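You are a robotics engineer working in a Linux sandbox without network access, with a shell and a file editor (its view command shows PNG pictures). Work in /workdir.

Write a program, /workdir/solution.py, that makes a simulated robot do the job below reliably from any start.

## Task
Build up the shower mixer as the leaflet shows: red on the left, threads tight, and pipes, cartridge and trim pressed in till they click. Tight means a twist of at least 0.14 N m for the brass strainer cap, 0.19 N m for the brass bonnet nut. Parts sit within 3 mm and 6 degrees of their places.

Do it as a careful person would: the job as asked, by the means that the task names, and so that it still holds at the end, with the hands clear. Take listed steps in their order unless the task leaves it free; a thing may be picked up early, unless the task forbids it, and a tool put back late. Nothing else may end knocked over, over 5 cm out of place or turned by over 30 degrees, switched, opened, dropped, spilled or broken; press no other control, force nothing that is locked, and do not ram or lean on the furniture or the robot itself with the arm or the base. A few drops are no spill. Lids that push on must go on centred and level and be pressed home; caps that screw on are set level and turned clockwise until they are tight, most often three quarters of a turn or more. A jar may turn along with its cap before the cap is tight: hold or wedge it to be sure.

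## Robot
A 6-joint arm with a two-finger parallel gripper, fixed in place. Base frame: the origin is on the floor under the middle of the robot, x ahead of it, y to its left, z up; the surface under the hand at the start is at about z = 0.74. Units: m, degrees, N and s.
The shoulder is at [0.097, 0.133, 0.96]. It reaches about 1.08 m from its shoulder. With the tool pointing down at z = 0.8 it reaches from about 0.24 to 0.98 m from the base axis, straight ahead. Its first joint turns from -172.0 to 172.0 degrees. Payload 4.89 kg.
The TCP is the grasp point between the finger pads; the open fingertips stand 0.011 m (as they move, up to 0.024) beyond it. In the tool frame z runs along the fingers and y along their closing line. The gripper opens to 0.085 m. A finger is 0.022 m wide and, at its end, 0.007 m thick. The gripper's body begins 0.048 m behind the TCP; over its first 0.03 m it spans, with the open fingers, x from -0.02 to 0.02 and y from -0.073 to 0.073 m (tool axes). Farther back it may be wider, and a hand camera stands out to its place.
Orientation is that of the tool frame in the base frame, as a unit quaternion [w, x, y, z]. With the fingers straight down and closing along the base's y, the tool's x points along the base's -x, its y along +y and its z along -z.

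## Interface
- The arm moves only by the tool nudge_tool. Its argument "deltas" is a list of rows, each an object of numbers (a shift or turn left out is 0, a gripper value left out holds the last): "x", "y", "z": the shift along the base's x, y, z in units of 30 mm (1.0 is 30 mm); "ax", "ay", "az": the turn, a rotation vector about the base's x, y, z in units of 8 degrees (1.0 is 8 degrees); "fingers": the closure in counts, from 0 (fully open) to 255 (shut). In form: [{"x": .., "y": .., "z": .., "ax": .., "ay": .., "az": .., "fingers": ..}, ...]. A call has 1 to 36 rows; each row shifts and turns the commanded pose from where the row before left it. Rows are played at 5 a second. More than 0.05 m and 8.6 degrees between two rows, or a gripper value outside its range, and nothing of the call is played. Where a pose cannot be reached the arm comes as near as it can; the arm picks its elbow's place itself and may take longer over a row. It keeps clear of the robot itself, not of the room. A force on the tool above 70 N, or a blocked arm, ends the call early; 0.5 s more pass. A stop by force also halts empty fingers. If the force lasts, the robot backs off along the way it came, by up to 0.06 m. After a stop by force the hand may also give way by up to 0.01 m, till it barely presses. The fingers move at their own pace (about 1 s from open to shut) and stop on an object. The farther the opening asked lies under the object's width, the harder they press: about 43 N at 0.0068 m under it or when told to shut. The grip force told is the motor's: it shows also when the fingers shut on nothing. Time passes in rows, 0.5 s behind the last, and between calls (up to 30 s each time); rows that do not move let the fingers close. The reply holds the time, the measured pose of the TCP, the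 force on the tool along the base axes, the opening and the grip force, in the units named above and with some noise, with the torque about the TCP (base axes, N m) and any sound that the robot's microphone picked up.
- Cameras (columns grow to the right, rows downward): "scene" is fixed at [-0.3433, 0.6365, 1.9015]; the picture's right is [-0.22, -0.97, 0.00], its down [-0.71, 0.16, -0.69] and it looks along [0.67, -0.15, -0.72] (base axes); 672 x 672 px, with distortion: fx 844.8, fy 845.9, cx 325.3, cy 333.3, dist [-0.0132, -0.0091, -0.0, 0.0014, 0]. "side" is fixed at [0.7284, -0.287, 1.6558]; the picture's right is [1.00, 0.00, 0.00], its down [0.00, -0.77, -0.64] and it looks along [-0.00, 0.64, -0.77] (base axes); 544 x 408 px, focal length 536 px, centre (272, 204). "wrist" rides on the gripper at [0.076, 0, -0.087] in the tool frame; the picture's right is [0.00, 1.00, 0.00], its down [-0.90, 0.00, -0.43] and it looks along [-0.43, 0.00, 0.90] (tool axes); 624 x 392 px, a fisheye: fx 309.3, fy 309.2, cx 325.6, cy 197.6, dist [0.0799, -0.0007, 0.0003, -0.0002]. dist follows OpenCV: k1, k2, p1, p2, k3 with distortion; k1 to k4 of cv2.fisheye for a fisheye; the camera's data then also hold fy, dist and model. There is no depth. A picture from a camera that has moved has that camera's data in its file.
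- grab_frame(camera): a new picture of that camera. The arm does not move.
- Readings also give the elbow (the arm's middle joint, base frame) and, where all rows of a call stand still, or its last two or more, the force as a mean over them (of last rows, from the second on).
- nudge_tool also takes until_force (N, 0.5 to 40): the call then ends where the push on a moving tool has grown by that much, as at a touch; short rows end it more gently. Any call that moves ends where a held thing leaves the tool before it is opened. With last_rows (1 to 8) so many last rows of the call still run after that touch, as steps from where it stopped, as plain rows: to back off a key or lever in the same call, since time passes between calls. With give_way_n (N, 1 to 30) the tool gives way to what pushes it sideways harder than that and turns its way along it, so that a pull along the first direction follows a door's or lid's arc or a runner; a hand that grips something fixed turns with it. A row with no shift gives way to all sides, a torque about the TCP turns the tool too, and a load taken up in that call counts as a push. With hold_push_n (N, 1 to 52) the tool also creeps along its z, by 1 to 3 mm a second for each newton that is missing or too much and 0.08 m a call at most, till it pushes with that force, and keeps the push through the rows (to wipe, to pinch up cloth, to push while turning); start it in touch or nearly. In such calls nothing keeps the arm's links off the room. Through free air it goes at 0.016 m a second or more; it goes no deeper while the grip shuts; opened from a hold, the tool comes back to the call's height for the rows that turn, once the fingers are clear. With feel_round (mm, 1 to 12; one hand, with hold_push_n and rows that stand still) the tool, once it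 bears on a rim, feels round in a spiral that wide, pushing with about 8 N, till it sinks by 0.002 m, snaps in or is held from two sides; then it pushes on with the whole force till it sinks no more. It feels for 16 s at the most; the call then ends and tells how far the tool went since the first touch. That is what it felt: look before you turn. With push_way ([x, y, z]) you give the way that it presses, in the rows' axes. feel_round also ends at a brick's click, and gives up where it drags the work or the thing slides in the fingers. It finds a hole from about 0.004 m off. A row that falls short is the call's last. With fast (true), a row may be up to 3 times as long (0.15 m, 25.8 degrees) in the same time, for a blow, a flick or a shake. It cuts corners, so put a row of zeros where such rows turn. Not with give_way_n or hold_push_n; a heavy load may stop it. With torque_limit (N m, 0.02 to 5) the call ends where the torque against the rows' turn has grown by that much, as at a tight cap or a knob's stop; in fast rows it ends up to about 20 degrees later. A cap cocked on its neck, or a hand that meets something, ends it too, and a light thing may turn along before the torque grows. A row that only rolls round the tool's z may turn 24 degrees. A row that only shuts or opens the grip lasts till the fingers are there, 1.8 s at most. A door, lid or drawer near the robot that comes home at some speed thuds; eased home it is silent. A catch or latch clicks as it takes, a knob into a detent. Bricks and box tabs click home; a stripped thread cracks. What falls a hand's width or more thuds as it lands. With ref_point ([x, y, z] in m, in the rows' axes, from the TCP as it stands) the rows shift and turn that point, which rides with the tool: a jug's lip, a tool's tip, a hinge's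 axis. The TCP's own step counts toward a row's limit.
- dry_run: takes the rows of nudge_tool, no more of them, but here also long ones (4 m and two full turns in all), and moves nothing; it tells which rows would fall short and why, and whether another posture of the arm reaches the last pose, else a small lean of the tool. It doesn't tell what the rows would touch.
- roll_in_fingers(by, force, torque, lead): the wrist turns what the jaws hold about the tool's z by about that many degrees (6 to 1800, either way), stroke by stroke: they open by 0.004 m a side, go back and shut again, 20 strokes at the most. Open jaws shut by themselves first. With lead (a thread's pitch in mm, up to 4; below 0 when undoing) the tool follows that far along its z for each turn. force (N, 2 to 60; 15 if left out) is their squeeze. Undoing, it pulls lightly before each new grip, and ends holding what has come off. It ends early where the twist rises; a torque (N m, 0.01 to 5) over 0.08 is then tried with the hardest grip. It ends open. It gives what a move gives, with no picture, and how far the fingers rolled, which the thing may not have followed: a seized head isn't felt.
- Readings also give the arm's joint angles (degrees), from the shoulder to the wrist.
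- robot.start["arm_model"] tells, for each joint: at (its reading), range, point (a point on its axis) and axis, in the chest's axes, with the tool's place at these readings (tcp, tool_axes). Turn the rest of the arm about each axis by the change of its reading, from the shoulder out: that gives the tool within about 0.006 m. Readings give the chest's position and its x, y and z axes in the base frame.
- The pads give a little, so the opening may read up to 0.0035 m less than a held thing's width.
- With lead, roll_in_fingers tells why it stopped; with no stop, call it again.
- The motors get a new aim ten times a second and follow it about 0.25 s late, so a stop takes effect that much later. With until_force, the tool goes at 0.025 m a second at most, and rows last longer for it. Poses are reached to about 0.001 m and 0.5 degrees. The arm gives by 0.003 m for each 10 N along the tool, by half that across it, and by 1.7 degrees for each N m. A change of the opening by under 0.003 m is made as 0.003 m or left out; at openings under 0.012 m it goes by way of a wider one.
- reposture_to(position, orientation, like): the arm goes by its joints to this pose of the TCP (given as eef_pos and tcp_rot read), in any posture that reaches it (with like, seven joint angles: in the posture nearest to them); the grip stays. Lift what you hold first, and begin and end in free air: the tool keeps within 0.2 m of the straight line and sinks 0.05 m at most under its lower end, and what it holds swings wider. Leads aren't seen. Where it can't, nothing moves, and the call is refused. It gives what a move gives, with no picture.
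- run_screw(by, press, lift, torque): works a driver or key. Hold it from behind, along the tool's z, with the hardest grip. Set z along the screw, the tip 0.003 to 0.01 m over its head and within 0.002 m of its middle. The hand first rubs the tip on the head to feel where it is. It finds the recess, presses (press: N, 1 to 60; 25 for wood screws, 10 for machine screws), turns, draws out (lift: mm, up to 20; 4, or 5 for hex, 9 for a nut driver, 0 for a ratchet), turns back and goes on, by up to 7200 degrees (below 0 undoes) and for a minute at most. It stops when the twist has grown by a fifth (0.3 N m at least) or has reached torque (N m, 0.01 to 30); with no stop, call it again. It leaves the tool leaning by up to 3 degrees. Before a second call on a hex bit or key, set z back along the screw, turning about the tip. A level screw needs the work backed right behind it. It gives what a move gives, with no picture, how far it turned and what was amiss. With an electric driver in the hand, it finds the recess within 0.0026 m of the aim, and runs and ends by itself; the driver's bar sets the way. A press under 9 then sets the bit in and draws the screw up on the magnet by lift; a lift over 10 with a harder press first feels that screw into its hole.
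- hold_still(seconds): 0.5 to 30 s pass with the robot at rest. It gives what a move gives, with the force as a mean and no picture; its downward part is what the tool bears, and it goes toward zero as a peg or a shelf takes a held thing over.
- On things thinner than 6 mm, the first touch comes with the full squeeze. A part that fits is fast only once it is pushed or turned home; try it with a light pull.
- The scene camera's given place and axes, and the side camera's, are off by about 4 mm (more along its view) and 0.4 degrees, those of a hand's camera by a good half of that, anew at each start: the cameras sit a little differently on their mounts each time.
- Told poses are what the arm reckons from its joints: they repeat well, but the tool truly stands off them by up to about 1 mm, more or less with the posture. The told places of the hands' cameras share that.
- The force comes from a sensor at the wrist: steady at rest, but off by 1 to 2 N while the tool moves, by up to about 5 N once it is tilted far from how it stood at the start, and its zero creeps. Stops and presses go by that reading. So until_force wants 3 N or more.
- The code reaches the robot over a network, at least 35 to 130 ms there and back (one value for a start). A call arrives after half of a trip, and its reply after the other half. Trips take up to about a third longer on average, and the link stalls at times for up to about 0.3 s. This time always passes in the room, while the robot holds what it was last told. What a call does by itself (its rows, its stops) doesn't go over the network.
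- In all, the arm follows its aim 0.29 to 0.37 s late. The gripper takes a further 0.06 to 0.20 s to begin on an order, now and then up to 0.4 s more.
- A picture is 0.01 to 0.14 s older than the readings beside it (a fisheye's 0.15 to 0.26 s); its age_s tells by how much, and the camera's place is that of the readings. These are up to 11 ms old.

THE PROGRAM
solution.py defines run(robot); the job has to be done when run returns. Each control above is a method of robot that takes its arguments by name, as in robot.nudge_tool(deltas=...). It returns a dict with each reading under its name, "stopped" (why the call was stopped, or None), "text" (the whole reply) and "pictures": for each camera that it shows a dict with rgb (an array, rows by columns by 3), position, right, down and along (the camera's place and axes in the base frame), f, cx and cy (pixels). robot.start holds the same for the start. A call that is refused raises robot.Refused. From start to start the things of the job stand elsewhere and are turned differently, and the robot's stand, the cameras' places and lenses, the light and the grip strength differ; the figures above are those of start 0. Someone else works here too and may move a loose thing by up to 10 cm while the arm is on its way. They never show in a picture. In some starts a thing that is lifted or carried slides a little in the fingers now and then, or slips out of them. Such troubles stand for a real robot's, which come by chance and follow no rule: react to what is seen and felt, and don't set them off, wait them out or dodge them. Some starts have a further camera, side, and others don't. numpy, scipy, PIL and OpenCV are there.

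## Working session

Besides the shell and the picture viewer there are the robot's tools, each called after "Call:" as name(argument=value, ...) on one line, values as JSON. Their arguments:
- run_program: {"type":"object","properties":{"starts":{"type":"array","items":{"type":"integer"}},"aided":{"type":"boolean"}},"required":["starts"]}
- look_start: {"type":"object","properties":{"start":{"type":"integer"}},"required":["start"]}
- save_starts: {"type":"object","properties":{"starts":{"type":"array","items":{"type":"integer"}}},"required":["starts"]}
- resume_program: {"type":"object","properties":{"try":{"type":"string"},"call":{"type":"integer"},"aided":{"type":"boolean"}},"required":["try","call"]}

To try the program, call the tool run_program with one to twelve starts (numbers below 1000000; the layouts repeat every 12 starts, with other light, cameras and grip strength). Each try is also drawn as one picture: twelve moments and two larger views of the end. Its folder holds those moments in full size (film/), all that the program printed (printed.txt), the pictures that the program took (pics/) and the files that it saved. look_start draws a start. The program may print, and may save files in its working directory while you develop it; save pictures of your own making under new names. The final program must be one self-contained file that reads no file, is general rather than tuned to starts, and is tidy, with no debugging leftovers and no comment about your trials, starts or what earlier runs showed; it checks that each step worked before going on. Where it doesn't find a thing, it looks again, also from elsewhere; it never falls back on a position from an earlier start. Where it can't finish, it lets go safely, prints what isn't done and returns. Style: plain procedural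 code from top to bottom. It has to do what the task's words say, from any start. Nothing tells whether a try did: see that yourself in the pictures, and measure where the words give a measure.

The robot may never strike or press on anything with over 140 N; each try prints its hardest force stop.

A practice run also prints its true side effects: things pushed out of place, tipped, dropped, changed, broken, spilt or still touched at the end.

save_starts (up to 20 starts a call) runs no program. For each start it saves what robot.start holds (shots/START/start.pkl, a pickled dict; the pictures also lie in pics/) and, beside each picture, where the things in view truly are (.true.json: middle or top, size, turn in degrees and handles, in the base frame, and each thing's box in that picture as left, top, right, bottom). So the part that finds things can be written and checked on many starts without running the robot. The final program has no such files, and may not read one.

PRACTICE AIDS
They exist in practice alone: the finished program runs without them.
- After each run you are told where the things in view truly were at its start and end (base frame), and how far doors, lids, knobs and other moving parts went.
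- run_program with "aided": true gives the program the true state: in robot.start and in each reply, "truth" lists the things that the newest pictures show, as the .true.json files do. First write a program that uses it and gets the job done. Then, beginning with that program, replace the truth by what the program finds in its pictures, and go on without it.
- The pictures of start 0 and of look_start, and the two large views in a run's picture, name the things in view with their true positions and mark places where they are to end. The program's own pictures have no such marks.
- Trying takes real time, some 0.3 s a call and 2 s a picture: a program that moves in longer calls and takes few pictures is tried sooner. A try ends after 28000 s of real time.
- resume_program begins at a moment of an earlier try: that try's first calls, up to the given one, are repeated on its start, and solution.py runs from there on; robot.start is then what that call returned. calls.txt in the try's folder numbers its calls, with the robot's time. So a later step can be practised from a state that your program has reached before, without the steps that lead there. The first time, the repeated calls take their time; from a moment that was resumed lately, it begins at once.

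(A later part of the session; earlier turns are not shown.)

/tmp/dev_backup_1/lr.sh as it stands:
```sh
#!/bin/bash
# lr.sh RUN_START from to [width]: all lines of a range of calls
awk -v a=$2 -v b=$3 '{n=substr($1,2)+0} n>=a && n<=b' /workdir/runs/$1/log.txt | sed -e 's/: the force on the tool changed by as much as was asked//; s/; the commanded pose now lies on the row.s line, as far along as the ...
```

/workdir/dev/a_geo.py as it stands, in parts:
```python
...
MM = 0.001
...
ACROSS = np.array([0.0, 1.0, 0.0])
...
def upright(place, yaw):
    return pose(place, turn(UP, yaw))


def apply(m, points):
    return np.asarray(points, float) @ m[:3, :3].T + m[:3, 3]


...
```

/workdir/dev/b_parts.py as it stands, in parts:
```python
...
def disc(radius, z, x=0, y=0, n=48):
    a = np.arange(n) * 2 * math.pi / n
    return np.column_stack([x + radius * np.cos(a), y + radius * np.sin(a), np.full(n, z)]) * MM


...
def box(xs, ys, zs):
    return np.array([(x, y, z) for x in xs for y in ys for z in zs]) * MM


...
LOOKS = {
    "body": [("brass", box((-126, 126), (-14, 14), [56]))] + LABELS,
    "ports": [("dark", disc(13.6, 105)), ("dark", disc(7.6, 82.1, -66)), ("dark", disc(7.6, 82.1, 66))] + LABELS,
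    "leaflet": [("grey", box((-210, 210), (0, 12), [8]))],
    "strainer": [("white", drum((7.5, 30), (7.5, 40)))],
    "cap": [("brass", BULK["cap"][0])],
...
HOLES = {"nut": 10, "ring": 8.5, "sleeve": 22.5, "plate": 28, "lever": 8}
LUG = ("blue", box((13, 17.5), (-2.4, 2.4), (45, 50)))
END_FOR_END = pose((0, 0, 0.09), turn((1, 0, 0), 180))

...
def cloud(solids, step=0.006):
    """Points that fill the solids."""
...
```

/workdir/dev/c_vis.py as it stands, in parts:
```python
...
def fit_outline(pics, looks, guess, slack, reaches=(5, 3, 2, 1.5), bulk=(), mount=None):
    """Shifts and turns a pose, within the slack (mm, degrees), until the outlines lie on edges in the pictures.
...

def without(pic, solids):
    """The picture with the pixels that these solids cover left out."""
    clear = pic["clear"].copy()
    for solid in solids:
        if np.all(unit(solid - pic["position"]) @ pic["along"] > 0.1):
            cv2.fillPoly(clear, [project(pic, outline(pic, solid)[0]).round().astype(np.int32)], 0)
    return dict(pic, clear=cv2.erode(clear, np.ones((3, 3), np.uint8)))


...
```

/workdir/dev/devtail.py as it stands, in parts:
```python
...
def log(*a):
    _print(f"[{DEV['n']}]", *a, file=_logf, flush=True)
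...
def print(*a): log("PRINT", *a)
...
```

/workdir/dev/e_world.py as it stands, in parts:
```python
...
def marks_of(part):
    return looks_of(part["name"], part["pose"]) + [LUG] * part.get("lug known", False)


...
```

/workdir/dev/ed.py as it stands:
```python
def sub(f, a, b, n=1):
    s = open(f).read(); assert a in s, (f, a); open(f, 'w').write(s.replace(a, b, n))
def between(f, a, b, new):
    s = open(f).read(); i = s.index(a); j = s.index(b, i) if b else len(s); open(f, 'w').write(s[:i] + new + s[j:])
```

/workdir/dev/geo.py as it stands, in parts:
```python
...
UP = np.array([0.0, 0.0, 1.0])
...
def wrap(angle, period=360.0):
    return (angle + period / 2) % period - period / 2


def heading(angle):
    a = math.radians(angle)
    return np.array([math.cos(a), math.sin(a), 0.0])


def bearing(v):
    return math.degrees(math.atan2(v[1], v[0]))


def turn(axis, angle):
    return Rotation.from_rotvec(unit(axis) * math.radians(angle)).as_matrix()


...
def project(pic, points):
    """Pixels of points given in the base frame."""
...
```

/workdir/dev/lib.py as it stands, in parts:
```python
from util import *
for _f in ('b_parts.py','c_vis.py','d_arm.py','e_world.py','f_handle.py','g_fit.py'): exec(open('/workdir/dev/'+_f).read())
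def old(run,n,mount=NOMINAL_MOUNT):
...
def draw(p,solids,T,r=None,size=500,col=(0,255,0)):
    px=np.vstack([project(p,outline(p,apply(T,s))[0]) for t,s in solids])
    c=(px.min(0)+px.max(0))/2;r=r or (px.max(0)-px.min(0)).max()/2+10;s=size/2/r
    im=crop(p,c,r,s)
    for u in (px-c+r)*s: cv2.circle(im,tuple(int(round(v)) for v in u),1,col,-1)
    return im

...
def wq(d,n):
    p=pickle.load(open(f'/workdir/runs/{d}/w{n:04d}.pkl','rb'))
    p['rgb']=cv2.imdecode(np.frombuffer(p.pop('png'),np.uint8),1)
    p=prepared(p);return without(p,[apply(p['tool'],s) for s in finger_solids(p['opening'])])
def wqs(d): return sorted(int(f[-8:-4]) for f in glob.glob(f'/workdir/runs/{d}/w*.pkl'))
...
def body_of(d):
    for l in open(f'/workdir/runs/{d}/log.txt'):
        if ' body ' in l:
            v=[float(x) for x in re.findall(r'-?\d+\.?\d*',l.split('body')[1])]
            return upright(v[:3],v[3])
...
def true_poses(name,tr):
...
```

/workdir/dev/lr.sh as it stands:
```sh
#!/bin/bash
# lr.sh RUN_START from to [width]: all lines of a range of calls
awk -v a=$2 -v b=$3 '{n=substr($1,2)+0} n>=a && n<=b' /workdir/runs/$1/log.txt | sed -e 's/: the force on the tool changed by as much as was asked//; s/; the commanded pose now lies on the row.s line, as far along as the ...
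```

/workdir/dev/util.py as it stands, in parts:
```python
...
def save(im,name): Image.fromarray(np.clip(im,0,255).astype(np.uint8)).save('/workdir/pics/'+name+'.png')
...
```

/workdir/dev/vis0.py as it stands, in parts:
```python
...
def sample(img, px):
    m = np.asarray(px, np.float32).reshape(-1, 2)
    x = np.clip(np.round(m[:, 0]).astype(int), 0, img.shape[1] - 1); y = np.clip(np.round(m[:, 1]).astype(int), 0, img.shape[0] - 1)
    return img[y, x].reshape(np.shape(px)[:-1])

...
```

View /workdir/pics/a.png

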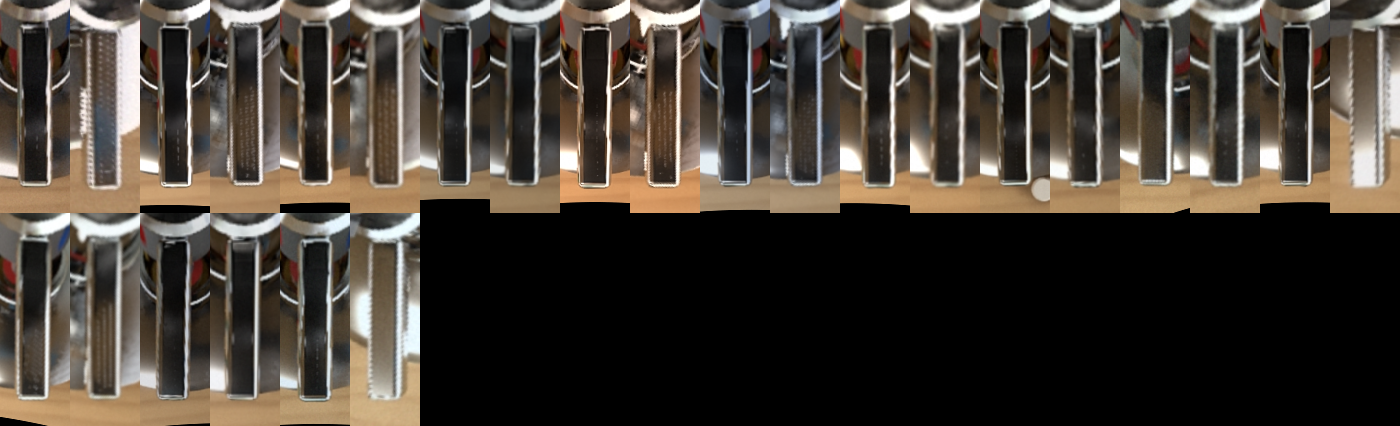

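```bash
cd /workdir/dev; cat > t32.py <<'EOF'
from lib import *
def arm_yaw(pic, where):
    yaws = np.arange(-90, 90, 0.5)
    grid = np.stack(np.meshgrid(np.arange(28, 80, 2), (-5.4, -3, 3, 5.4), [23], indexing="ij"), -1).reshape(-1, 3) * MM
    points = np.array([apply(where @ upright((0, 0, 0), yaw), grid) for yaw in yaws])
    light = sample(np.log(pic["smooth"].mean(-1) + 30), project(pic, points)).reshape(len(yaws), -1, 4)
    scores = np.minimum(np.median(light[..., 0] - light[..., 1], 1), np.median(light[..., 3] - light[..., 2], 1))
    far = abs(yaws - yaws[scores.argmax()]) > 4
    return yaws[scores.argmax()], scores.max(), scores[far].max()
for d,n,h,y,t in pickle.load(open('levers.pkl','rb')):
    p=wq(d,n);T=true_poses('lever',p['truth'])[0]
    G=p['tool']@p['held']['grip'] if h=='lever' else p['body']@upright((0,0,0.138),-90)
    a,s,s2=arm_yaw(p,G)
    print(d,n,h,t,f"true {wrap(bearing(T[:3,0])-bearing(G[:3,0])):.1f} seen {a} score {s:.2f} next {s2:.2f}")
EOF
python t32.py; grep -l "FELT sleeve -5.5" ../runs/*/log.txt
```

```text
016_start24 647 lever 0 true 0.4 seen 0.5 score 1.05 next 0.04
016_start24 815 button 0 true 0.7 seen 1.0 score 0.59 next 0.03
016_start31 580 lever 0 true 0.1 seen 0.5 score 1.02 next 0.03
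016_start31 624 button 0 true -0.2 seen 0.0 score 0.66 next 0.03
016_start33 573 lever 0 true -1.3 seen -1.5 score 1.08 next 0.02
016_start33 605 button 0 true -1.1 seen -1.0 score 0.58 next 0.09
023_start65 1176 lever 0 true -0.1 seen -1.0 score 0.96 next 0.07
023_start65 1220 button 0 true -0.0 seen -1.0 score 0.91 next 0.05
023_start66 1015 lever 0 true 0.0 seen -0.5 score 0.93 next 0.03
023_start66 1131 button 0 true 0.2 seen -0.5 score 0.81 next 0.04
023_start67 1016 lever 0 true -0.6 seen -1.0 score 0.81 next 0.03
023_start67 1077 button 0 true -0.8 seen -1.0 score 0.75 next 0.05
023_start68 791 lever 1 true 1.1 seen 0.5 score 0.97 next 0.03
023_start68 874 button 0 true 1.1 seen 0.5 score 0.89 next 0.05
023_start70 862 lever 0 true -1.2 seen -1.5 score 0.98 next 0.06
023_start70 1051 button 0 true -1.1 seen -1.5 score 0.85 next 0.04
024_start71 725 lever 0 true 1.3 seen 0.0 score 0.76 next 0.05
024_start71 755 button 0 true -7.9 seen -8.5 score 0.95 next 0.04
024_start73 1057 lever 0 true -0.9 seen -1.5 score 0.90 next 0.07
024_start73 1087 button 0 true -1.2 seen -1.5 score 0.22 next 0.04
024_start74 722 lever 0 true 9.2 seen 8.5 score 0.89 next 0.03
024_start74 753 button 0 true 9.1 seen 8.5 score 0.68 next 0.07
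024_start75 1155 lever 3 true -3.5 seen -5.0 score 0.80 next 0.04
024_start75 1206 button 0 true -0.7 seen -2.0 score 0.90 next 0.04
024_start76 922 lever 0 true -0.3 seen -1.0 score 1.12 next 0.03
024_start76 953 button 1 true -0.0 seen -1.5 score 0.41 next 0.07
../runs/023_start66/log.txt
```

```bash
cd /workdir/dev; n=$(grep "FELT sleeve -5.5" ../runs/023_start66/log.txt | tr -d '[]' | cut -d' ' -f1); ./lr.sh 023_start66 $((n-22)) $n 120
```

```text
[831]  n2 t 1713.9 [0.5,-0.1,138.1] F [0.5,-1.2,0.7] Mz -0.01 op 60.7 0.0 q7 -6.1
[832]  n5 t 1715.6 [0.5,-0.2,187.9] F [0.7,-1.0,0.0] Mz -0.04 op 60.7 0.0 q7 -6.1
[833]  n6 t 1717.5 [-0.5,0.0,168.8] F [0.6,-1.3,1.1] Mz -0.01 op 42.8 0.1 q7 -15.0
[834]    . hold_s seconds=0.5 t 1718.6 [-0.5,0.0,168.9] F [0.5,-1.7,1.4] Mz -0.01 op 42.8 0.0 q7 -15.0
[835]  n10 until_force=5 t 1721.0 [-0.5,-0.3,157.3] F [0.6,-0.3,2.0] Mz -0.02 op 43.2 0.2 q7 -15.1 stopped in row 9
[836]  n1 t 1721.9 [-0.6,-0.4,157.2] F [0.7,-1.0,5.4] Mz 0.0 op 43.2 0.6 q7 -15.1
[837]  n1 t 1722.8 [-0.6,-0.4,157.2] F [0.4,-1.8,9.3] Mz -0.01 op 43.2 0.9 q7 -15.1
[838]  n1 t 1723.7 [-0.6,-0.4,157.2] F [0.1,-2.3,11.5] Mz 0.0 op 43.2 1.4 q7 -15.1
[839]  n1 t 1724.6 [-0.6,-0.4,157.1] F [-0.1,-3.0,15.3] Mz -0.02 op 43.5 2.7 q7 -15.1
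[840]  n1 t 1725.5 [-0.6,-0.4,157.0] F [-0.1,-3.7,19.2] Mz -0.02 op 44.0 3.7 q7 -15.1
[841]  n1 t 1727.0 [-1.4,0.3,156.6] F [-1.1,-3.8,17.8] Mz 0.06 op 42.5 0.0 q7 -15.4
[842]  n1 t 1728.5 [-1.8,0.3,156.5] F [-3.0,-3.3,23.8] Mz -0.04 op 42.5 5.5 q7 -15.4
[843]  n1 t 1729.4 [-1.9,0.3,156.3] F [-3.7,-7.0,28.7] Mz -0.03 op 42.8 6.9 q7 -15.4
[844]  n1 t 1731.1 [-2.0,0.4,156.2] F [-4.6,-9.5,31.6] Mz -0.04 op 43.2 7.6 q7 -15.4
[845]  n1 t 1732.6 [-2.3,0.2,156.2] F [-4.6,-7.1,35.2] Mz -0.05 op 42.8 8.0 q7 -15.5
[846]  n1 t 1734.2 [-1.9,0.3,155.6] F [-5.6,-7.4,36.2] Mz -0.01 op 45.2 9.4 q7 -15.6
[847]  n1 t 1735.7 [-2.0,0.4,149.4] F [-5.1,-6.9,28.6] Mz -0.03 op 62.5 14.8 q7 -15.5
[847] pressed sleeve fast False short -7.8 peak 44
[848]    . hold_s seconds=0.5 t 1736.7 [-3.1,1.0,148.0] F [-10.9,-5.4,28.8] Mz -0.05 op 47.5 8.1 q7 -15.0
[849]  n2 t 1738.5 [-0.3,0.3,151.0] F [-0.6,-2.2,11.2] Mz -0.03 op 44.0 4.5 q7 -15.2
[850]    . hold_s seconds=0.5 t 1739.5 [-0.6,0.2,151.6] F [-0.9,-2.7,11.5] Mz -0.01 op 41.3 0.0 q7 -15.1
[851]  n2 t 1740.6 [-0.8,0.2,151.7] F [0.0,-0.3,3.7] Mz -0.03 op 40.8 0.0 q7 -15.1
[852]    . hold_s seconds=0.5 t 1741.8 [-0.8,0.2,151.7] F [-0.1,-0.2,3.8] Mz -0.03 op 40.8 0.1 q7 -15.1
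[853]  n4 t 1743.3 [0.1,-0.5,177.9] F [0.3,-1.4,-0.3] Mz -0.04 op 40.8 0.1 q7 -15.1
[853] FELT sleeve -5.5 fast False t 1743
[853] PICK plate [-429,205,19] tilt 37 roll -22
```

```bash
cd /workdir/runs; for f in 016_*/log.txt 02*/log.txt; do grep -E "(refine|grip) cartridge.*tilt 0 dyaw" $f | awk '{ if ($2=="grip") {printf "| grip %s (seen %s)\n", $NF, $11} else printf "%s(q%s) ", $NF, $5}'; done; echo; cat 02*/log.txt | grep -c "notch"
```

```text
-0.6(q0.40) -1.6(q0.37) | grip -1.4 (seen -1.0,)
-2.0(q0.31) -3.2(q0.44) | grip -3.4 (seen -1.0,)
-0.2(q0.33) 0.3(q0.43) | grip -0.1 (seen -0.6,)
-1.2(q0.40) -1.2(q0.46) -2.0(q0.32) 2.1(q0.34) 0.9(q0.33) 0.1(q0.33) -3.5(q0.34) -2.8(q0.32) -3.5(q0.32) -1.7(q0.28) | grip -2.3 (seen -0.8,)
0.5(q0.34) -1.3(q0.37) | grip -1.0 (seen -1.2,)
1.4(q0.37) 0.6(q0.42) -1.3(q0.41) -1.0(q0.47) | grip 5.2 (seen -1.1,)
0.7(q0.34) 3.7(q0.32) -0.8(q0.35) -0.7(q0.47) | grip 4.9 (seen -0.7,)
2.5(q0.35) 1.1(q0.37) | grip -3.1 (seen -3.5,)
0.1(q0.37) -2.3(q0.41) | grip -3.1 (seen -1.1,)
-2.8(q0.31) -1.8(q0.34) 2.5(q0.36) 3.7(q0.37) | grip 3.1 (seen -3.2,)
-1.1(q0.34) -0.8(q0.40) | grip -0.9 (seen -1.1,)
-3.5(q0.33) -2.6(q0.29) | grip -2.7 (seen -3.4,)
-4.4(q0.32) -4.5(q0.31) | grip -4.3 (seen -0.7,)
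-1.8(q0.35) -0.1(q0.28) | grip -0.1 (seen -3.5,)
0.5(q0.35) 3.3(q0.33) -0.0(q0.36) 2.7(q0.37) | grip 2.2 (seen -2.9,)
2.1(q0.34) 3.5(q0.35) | grip 3.2 (seen -0.7,)
0.7(q0.34) 2.4(q0.40) 3.0(q0.32) 2.2(q0.41) | grip 2.1 (seen -1.1,)
-1.6(q0.29) 0.1(q0.30) 1.8(q0.38) -0.5(q0.50) | grip -1.0 (seen -1.0,)
-2.3(q0.36) -3.7(q0.41) -0.7(q0.39) -0.4(q0.43) -0.0(q0.37) 2.1(q0.47) | grip 1.8 (seen -0.5,)
0.3(q0.39) 0.0(q0.51) 2.5(q0.34) 0.2(q0.35) -2.7(q0.37) -0.7(q0.34) | grip -1.1 (seen -1.1,)
1.1(q0.42) 3.3(q0.46) | grip 3.2 (seen -0.5,)
-1.8(q0.36) -2.1(q0.43) | grip -2.6 (seen -1.1,)
-2.6(q0.32) -0.4(q0.28) | grip -0.3 (seen -0.6,)
-0.7(q0.31) 3.6(q0.39) | grip 4.7 (seen -1.0,)
-1.8(q0.37) -2.2(q0.38) | grip -1.8 (seen -1.0,)

27
```

```bash
cd /workdir/dev; cat > t33.py <<'EOF'
from lib import *
import os
ims=[];E=[]
def scan(pic,where):
    yaws=np.arange(-30,30,0.25)
    pts=cloud([LUG[1]],0.001)
    s=sample(pic["tints"]["blue"],project(pic,[apply(where@upright((0,0,0),y),pts) for y in yaws])).mean(1)
    w=np.maximum(s-0.7*s.max(),0)
    return (yaws*w).sum()/max(w.sum(),1e-9),s.max()
for d in sorted(os.listdir('/workdir/runs')):
    if not d[:3].isdigit() or int(d[:3])<16: continue
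    for n in wqs(d):
        p=pickle.load(open(f'/workdir/runs/{d}/w{n:04d}.pkl','rb'))
        if not p.get('held') or p['held']['name']!='cartridge': continue
        p=wq(d,n);T=true_poses('cartridge',p['truth'])
        if not T: continue
        T=T[0];G=p['tool']@p['held']['grip']
        true=wrap(bearing(T[:3,0])-bearing(G[:3,0]))
        f=fit_outline([p], marks_of(p['held']), G, (3, 3, 3, 4, 4, 6), (10, 6, 4, 3, 2, 1.5))
        y1=bearing((np.linalg.inv(G)@f['pose'])[:3,0]);y2,s2=scan(p,G);y3,s3=scan(p,f['pose']);y3+=y1
        print(d,n,f"side {bearing(p['held']['grip'][:3,0]):.0f} true {true:.1f} fit {y1-true:.1f} scan {y2-true:.1f} ({s2:.2f}) fit+scan {y3-true:.1f} ({s3:.2f})",(1000*(np.linalg.inv(G)@f['pose'])[:3,3]).round(1))
        E.append((true,y1-true,y2-true,y3-true))
        ims.append(draw(p,[LUG],G,r=30,size=200))
print(np.mean(E,0),np.std(E,0))
while len(ims)%7: ims.append(ims[0]*0)
Image.fromarray(np.vstack([np.hstack([cv2.resize(i,(200,200)) for i in ims[k:k+7]]) for k in range(0,len(ims),7)])).save('/workdir/pics/a.png')
EOF
python t33.py
```

```text
016_start24 333 side 15 true -1.6 fit 3.3 scan -0.3 (0.69) fit+scan -0.7 (0.68) [-0.2  0.2  1.5]
016_start31 307 side 15 true -3.3 fit 4.5 scan 1.1 (0.79) fit+scan 0.4 (0.77) [-0.1  0.2  1.2]
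016_start33 350 side 0 true -0.2 fit 0.9 scan 0.4 (0.64) fit+scan 0.8 (0.62) [ 0.1 -0.2  0.8]
020_start49 350 side 30 true 15.8 fit -15.2 scan -15.8 (0.00) fit+scan -6.6 (0.00) [ 0.6 -0.7  0. ]
020_start50 488 side 30 true -2.3 fit 1.7 scan 0.5 (0.60) fit+scan 1.7 (0.57) [-0.  -0.1  0.9]
021_start51 398 side 30 true -1.1 fit 0.8 scan 1.0 (0.54) fit+scan -0.8 (0.55) [-0.5  0.3  1.4]
021_start52 715 side 30 true -2.0 fit -5.2 scan 2.7 (0.62) fit+scan 1.0 (0.63) [-0.5  0.4  1.3]
021_start53 538 side 30 true -0.8 fit -4.8 scan 0.0 (0.58) fit+scan -0.2 (0.55) [0.2 0.2 1.1]
021_start54 408 side 15 true 1.0 fit 3.1 scan 0.7 (0.73) fit+scan 0.0 (0.78) [-3.1 -0.7  2.2]
021_start55 634 side 15 true -3.0 fit 4.5 scan -0.2 (0.77) fit+scan 0.2 (0.70) [0.5 0.1 1.2]
021_start56 562 side 30 true -0.9 fit -1.0 scan -0.9 (0.56) fit+scan -3.0 (0.72) [-3.8 -0.9  1.7]
021_start56 612 side 30 true 3.1 fit -1.9 scan 0.4 (0.53) fit+scan 1.7 (0.61) [-2.7 -2.   1.8]
021_start57 752 side -1 true -0.8 fit -1.2 scan -2.3 (0.76) fit+scan -0.4 (0.75) [-0.  -0.4  1.3]
021_start58 804 side -45 true -2.7 fit 1.2 scan 3.0 (0.51) fit+scan 2.1 (0.68) [-3.3  2.4  1.5]
022_start59 353 side 30 true -4.3 fit 7.8 scan -1.9 (0.59) fit+scan -1.2 (0.57) [-0.1 -0.1  1.2]
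022_start62 307 side 30 true -0.0 fit -2.5 scan -0.5 (0.77) fit+scan -0.0 (0.65) [-0.6 -0.7  2.4]
023_start65 535 side 30 true 1.9 fit -2.3 scan -0.1 (0.48) fit+scan -0.1 (0.59) [-2.6 -1.6  1.8]
023_start65 758 side 30 true 3.1 fit -5.2 scan -1.6 (0.50) fit+scan -0.4 (0.47) [ 0.1 -0.2  1. ]
023_start66 556 side 15 true 2.1 fit 2.4 scan -0.1 (0.78) fit+scan -0.5 (0.77) [-0.5  0.2  1. ]
023_start67 554 side 15 true 12.0 fit -13.2 scan -16.3 (0.66) fit+scan -13.2 (0.57) [ 3.5 -5.1  1.7]
023_start67 604 side 15 true -1.0 fit 4.7 scan 0.0 (0.68) fit+scan 0.1 (0.65) [-0.   0.1  1.3]
023_start68 483 side 30 true 2.0 fit -1.8 scan 0.1 (0.62) fit+scan 1.1 (0.56) [0.4 0.4 0.7]
023_start70 537 side -45 true -1.2 fit -1.8 scan -1.6 (0.72) fit+scan 0.7 (0.51) [ 1.5 -1.5  2. ]
024_start71 437 side 30 true 3.2 fit -6.4 scan 0.2 (0.55) fit+scan 0.5 (0.54) [0.3 0.1 0.8]
024_start73 611 side 30 true -2.5 fit -4.1 scan -0.9 (0.58) fit+scan -0.2 (0.56) [-0.2 -0.2  0.9]
024_start74 480 side 30 true -0.2 fit 1.9 scan -2.2 (0.60) fit+scan -0.5 (0.53) [ 0.3 -0.2  0.9]
024_start75 767 side 30 true 4.6 fit -3.1 scan -1.1 (0.64) fit+scan -0.7 (0.63) [-0.4 -0.   1. ]
024_start76 669 side 30 true -1.9 fit -5.9 scan -2.4 (0.65) fit+scan -1.5 (0.56) [0.4 0.2 1.5]
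[ 0.6815 -1.3857 -1.3606 -0.7106] [4.3033 5.0468 4.2796 2.8946]
```

View /workdir/pics/a.png

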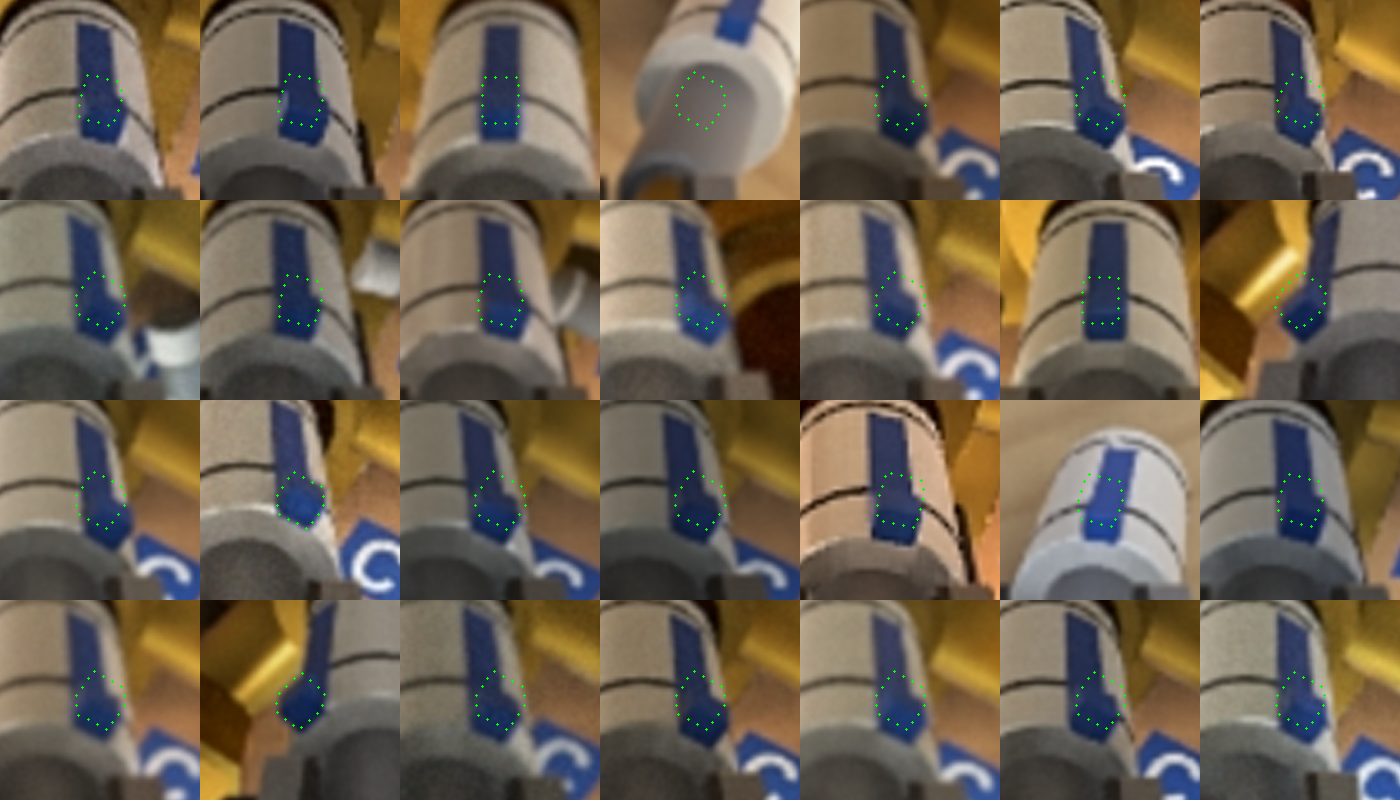

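```bash
cd /workdir/dev; cat > t34.py <<'EOF'
from lib import *
ims=[]
for d,n in [('016_start33',350),('021_start57',752),('023_start66',556),('024_start71',437),('024_start71',428),('024_start74',469),('024_start75',755),('024_start76',659)]:
    p=wq(d,n);T=true_poses('cartridge',p['truth'])[0]
    if p['held']: 
        G=p['tool']@p['held']['grip'];T[:3,3]=G[:3,3]
    z,a=np.meshgrid(np.arange(60,0,-0.125),np.arange(-40,40,0.5),indexing='ij')
    px=project(p,apply(T,np.stack([13.5*np.cos(np.radians(a)),13.5*np.sin(np.radians(a)),z],-1)*MM))
    im=sample(p['rgb'],px).copy();im[::80]=(0,255,0);im[:,80]=(255,0,0);ims.append(im)
Image.fromarray(np.hstack(ims)).save('/workdir/pics/a.png')
EOF
python t34.py
```

```text
(no output)
```

View /workdir/pics/a.png

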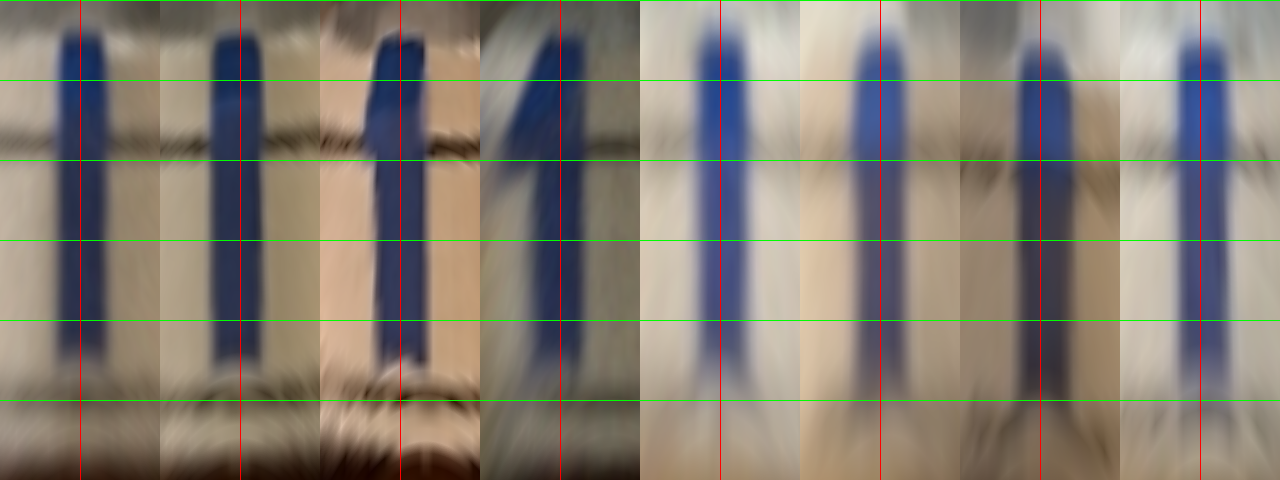

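```bash
cd /workdir/dev; cat > e.py <<'EOF'
from ed import *
sub('b_parts.py', '''LUG = ("blue", box((13, 17.5), (-2.4, 2.4), (45, 50)))
''', '''
# Points on what tells which way a part is turned: the cartridge's blue stripe, the plate's dots, the lever's arm.
STRIPE = box([13.4], np.linspace(-2.8, 2.8, 9), range(18, 50, 3))
DOTS = [("red", disc(10, 5, -57)), ("blue", disc(10, 5, 57))]
HANDLE = box(range(28, 80, 2), [0], [23])
''')
sub('c_vis.py', '''def without(pic, solids):''', '''def marks_seen(name, poses, pic):
    """How clearly the picture shows the part's marks where each of these poses would have them."""
    def seen(image, points):
        return sample(image, project(pic, [apply(where, points) for where in poses]))

    if name == "cartridge":
        facing = [where[:3, 0] @ heading(bearing(pic["position"] - where[:3, 3])) > 0.2 for where in poses]
        return seen(pic["tints"]["blue"], STRIPE).mean(1) * facing
    if name == "plate":
        return np.prod([seen(pic["tints"][tint], dot).mean(1) for tint, dot in DOTS], 0)
    light = np.log(pic["smooth"].mean(-1) + 30)
    bevels = [seen(light, HANDLE + 0.0054 * side) - seen(light, HANDLE + 0.003 * side) for side in (ACROSS, -ACROSS)]
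    return np.median(bevels, 2).min(0)


def skew_of(name, where, pics):
    """By how many degrees the cartridge, the plate or the lever is turned from this pose; None where it is not seen."""
    yaws = np.arange(-180, 180, 0.5)
    scores = sum(marks_seen(name, [where @ upright((0, 0, 0), yaw) for yaw in yaws], pic) for pic in pics)
    best = yaws[scores.argmax()]
    weights = np.maximum(scores - 0.7 * scores.max(), 0) * (abs(wrap(yaws - best)) < 15)
    return best + np.average(wrap(yaws - best), weights=weights) if scores.max() > 0.14 else None


def without(pic, solids):''')
EOF
python e.py; cat > t35.py <<'EOF'
from lib import *
import os,collections
E=collections.defaultdict(list)
def f1(v): return 'None' if v is None else f'{v:.1f}'
for d in sorted(os.listdir('/workdir/runs')):
    if not d[:3].isdigit() or int(d[:3])<16: continue
    for n in wqs(d):
        p=pickle.load(open(f'/workdir/runs/{d}/w{n:04d}.pkl','rb'))
        if not p.get('held') or p['held']['name'] not in ('cartridge','plate','lever'): continue
        name=p['held']['name'];p=wq(d,n);T=true_poses(name,p['truth'])
        if not T: continue
        T=T[0];G=p['tool']@p['held']['grip']
        true=wrap(bearing(T[:3,0])-bearing(G[:3,0]))
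        f=fit_outline([p], LOOKS[name], G, (3, 3, 3, 4, 4, 0), (10, 6, 4, 3, 2, 1.5))
        a=skew_of(name,G,[p]);b=skew_of(name,f['pose'],[p])
        if b is not None: b+=bearing((np.linalg.inv(G)@f['pose'])[:3,0])
        sc=marks_seen(name,[G@upright((0,0,0),true)],p)[0]
        E[name].append((round(true,1),None if a is None else round(a-true,1),None if b is None else round(b-true,1),round(float(sc),2)))
    # coarse: examine pictures of the standing cartridge
    for l in open(f'/workdir/runs/{d}/log.txt'):
        if 'EXAM cartridge' in l and 'tilt 0 q' in l and 'dyaw' in l:
            n=int(l[1:l.index(']')]);ns=[m for m in wqs(d) if m<=n][-4:];P=[wq(d,m) for m in ns];T=true_poses('cartridge',P[-1]['truth'])[0]
            s=skew_of('cartridge',T,P);E['coarse'].append(None if s is None else round(s,1))
for k,v in E.items(): print(k,str(v).replace('np.float64','').replace('(','').replace(' ','').replace('),',' '))
EOF
python t35.py
```

```text
cartridge [-1.6,-1.2 -2.1 0.63 -3.3,-0.3 -1.2 0.76 -0.2,0.7 1.4 0.47 15.8,None,None,0.0 -2.3,-3.3 -2.2 0.54 -1.1,-2.0 -4.2 0.5 -2.0,-1.0 -3.5 0.58 -0.8,-3.3 -3.6 0.52 1.0,-0.6 -1.6 0.56 -3.0,-2.4 -2.0 0.62 -0.9,-4.0 -8.6 0.45 3.1,-2.4 -2.2 0.42 -0.8,-2.1 -0.2 0.61 -2.7,6.2 5.9 0.34 -4.3,-5.3 -4.7 0.49 -0.0,-5.4 -3.6 0.58 1.9,-2.1 -3.4 0.41 3.1,-4.1 -3.2 0.47 2.1,-0.9 -1.8 0.7 12.0,-26.0 -16.7 0.03 -1.0,-1.6 -1.8 0.6 2.0,-3.0 -2.6 0.54 -1.2,6.0 4.3 0.54 3.2,-2.9 -2.6 0.54 -2.5,-3.3 -2.8 0.56 -0.2,-6.2 -4.0 0.37 4.6,-3.5 -3.5 0.53 -1.9,-4.9 -3.7 0.51)]
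plate [-0.6,None,None,0.05 -0.0,0.1 0.1 0.96 -0.2,None,None,0.02 -0.3,0.1 -0.0 0.26 -0.3,0.0 0.0 0.91 0.1,None,None,0.11 -0.1,-0.1 -0.0 0.85 -0.2,None,None,0.02 -0.1,None,None,0.06 0.4,-0.5 -0.5 0.67 -0.6,0.4 0.5 0.32 0.3,None,None,0.02 0.5,-0.7 -0.6 0.77 0.1,-0.1 -0.1 0.95)]
lever [0.4,0.0 -0.8 1.09 0.1,0.3 -0.7 0.96 -1.3,-0.1 -0.0 1.07 -0.1,-0.9 -1.2 0.49 0.0,-0.7 -1.4 0.51 -0.6,-0.5 -0.5 0.62 1.1,-0.4 -2.0 0.82 -1.2,-0.3 -0.1 0.84 1.3,-1.1 -0.6 0.22 -0.9,-0.6 -0.4 0.5 9.2,-0.6 -0.0 0.59 -3.5,-1.3 1.9 0.35 -0.3,-0.6 -1.0 0.79)]
coarse [-0.5 1.0 -0.2 2.8 1.6 5.2 0.7 2.1 -16.5 0.1 -12.5 -0.9 -1.5 None,-3.4 -5.9 4.3 2.6 -9.2 -8.2 0.3 -9.7 0.5 4.4 -0.4 3.0 4.4 2.4 1.1 -0.1 -1.6 2.7 0.0 3.7 -13.0 0.8)]
```

```bash
cd /workdir/dev; cat > e.py <<'EOF'
from ed import *
sub('b_parts.py', '''STRIPE = box([13.4], np.linspace(-2.8, 2.8, 9), range(18, 50, 3))''', '''STRIPE = box([13.5], np.linspace(-1.2, 1.2, 5), range(20, 38, 3))''')
between('c_vis.py', '''    if name == "cartridge":
        facing''', '''def skew_of''', '''    if name == "plate":
        return np.mean([seen(pic["tints"][tint], dot) for tint, dot in DOTS], (0, 2))
    light = np.log(pic["smooth"][..., 0] + 30)
    if name == "lever":
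        bevels = [seen(light, HANDLE + 0.0054 * side) - seen(light, HANDLE + 0.003 * side) for side in (ACROSS, -ACROSS)]
        return np.median(bevels, 2).min(0)
    rims = [seen(light, STRIPE @ turn(UP, 18 * side)) - seen(light, STRIPE @ turn(UP, 6 * side)) for side in (1, -1)]
    facing = [where[:3, 0] @ heading(bearing(pic["position"] - where[:3, 3])) > 0.5 for where in poses]
    return np.mean(rims, 2).min(0) * facing


''')
EOF
python e.py; python t35.py
```

```text
cartridge [-1.6,0.4 -0.5 0.76 -3.3,1.3 0.3 0.75 -0.2,0.3 1.0 0.72 15.8,None,None,-0.08 -2.3,-0.6 0.3 0.66 -1.1,1.3 -1.0 0.71 -2.0,2.8 0.5 0.59 -0.8,0.1 -0.3 0.68 1.0,0.8 -0.0 0.74 -3.0,-0.6 -0.5 0.69 -0.9,-0.6 -5.8 0.64 3.1,0.5 0.2 0.69 -0.8,-1.7 0.0 0.73 -2.7,-0.2 -0.5 0.52 -4.3,-1.2 -0.6 0.65 -0.0,-2.5 0.1 0.47 1.9,1.4 0.0 0.6 3.1,-1.0 -0.2 0.64 2.1,0.6 -0.4 0.84 12.0,-31.9 -21.3 -0.2 -1.0,0.1 -0.2 0.77 2.0,-0.6 -0.5 0.65 -1.2,0.9 -0.3 0.29 3.2,-1.0 -0.9 0.65 -2.5,0.1 0.4 0.7 -0.2,-2.4 -0.1 0.5 4.6,-1.1 -1.3 0.75 -1.9,-0.7 0.2 0.66)]
plate [-0.6,0.4 0.5 0.52 -0.0,0.1 0.1 0.98 -0.2,0.4 0.1 0.51 -0.3,0.2 0.1 0.63 -0.3,0.0 0.1 0.96 0.1,0.0 -0.1 0.56 -0.1,-0.1 -0.0 0.92 -0.2,0.4 0.1 0.51 -0.1,-0.1 0.0 0.53 0.4,-0.5 -0.5 0.83 -0.6,0.4 0.5 0.66 0.3,-0.2 -0.3 0.51 0.5,-0.7 -0.7 0.88 0.1,-0.2 -0.1 0.98)]
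lever [0.4,0.0 -0.8 1.11 0.1,0.3 -0.7 0.94 -1.3,-0.0 -0.0 1.09 -0.1,-0.9 -1.2 0.61 0.0,-0.7 -1.3 0.61 -0.6,-0.5 -0.4 0.63 1.1,-0.4 -1.9 0.84 -1.2,-0.3 -0.1 0.87 1.3,-1.1 -0.5 0.24 -0.9,-0.6 -0.4 0.54 9.2,-0.5 0.0 0.67 -3.5,-1.3 1.8 0.45 -0.3,-0.6 -1.0 0.8)]
coarse [-1.0 0.1 -1.6 0.8 -0.9 -1.7 0.4 2.6 -1.6 0.9 -1.6 -3.0 -1.0 -3.4 -4.2 2.3 0.2 1.7 0.1 6.0 -1.4 -2.3 -0.5 3.6 -0.4 3.0 4.2 2.9 1.5 3.7 1.6 1.7 1.5 1.0 4.9 2.0)]
```

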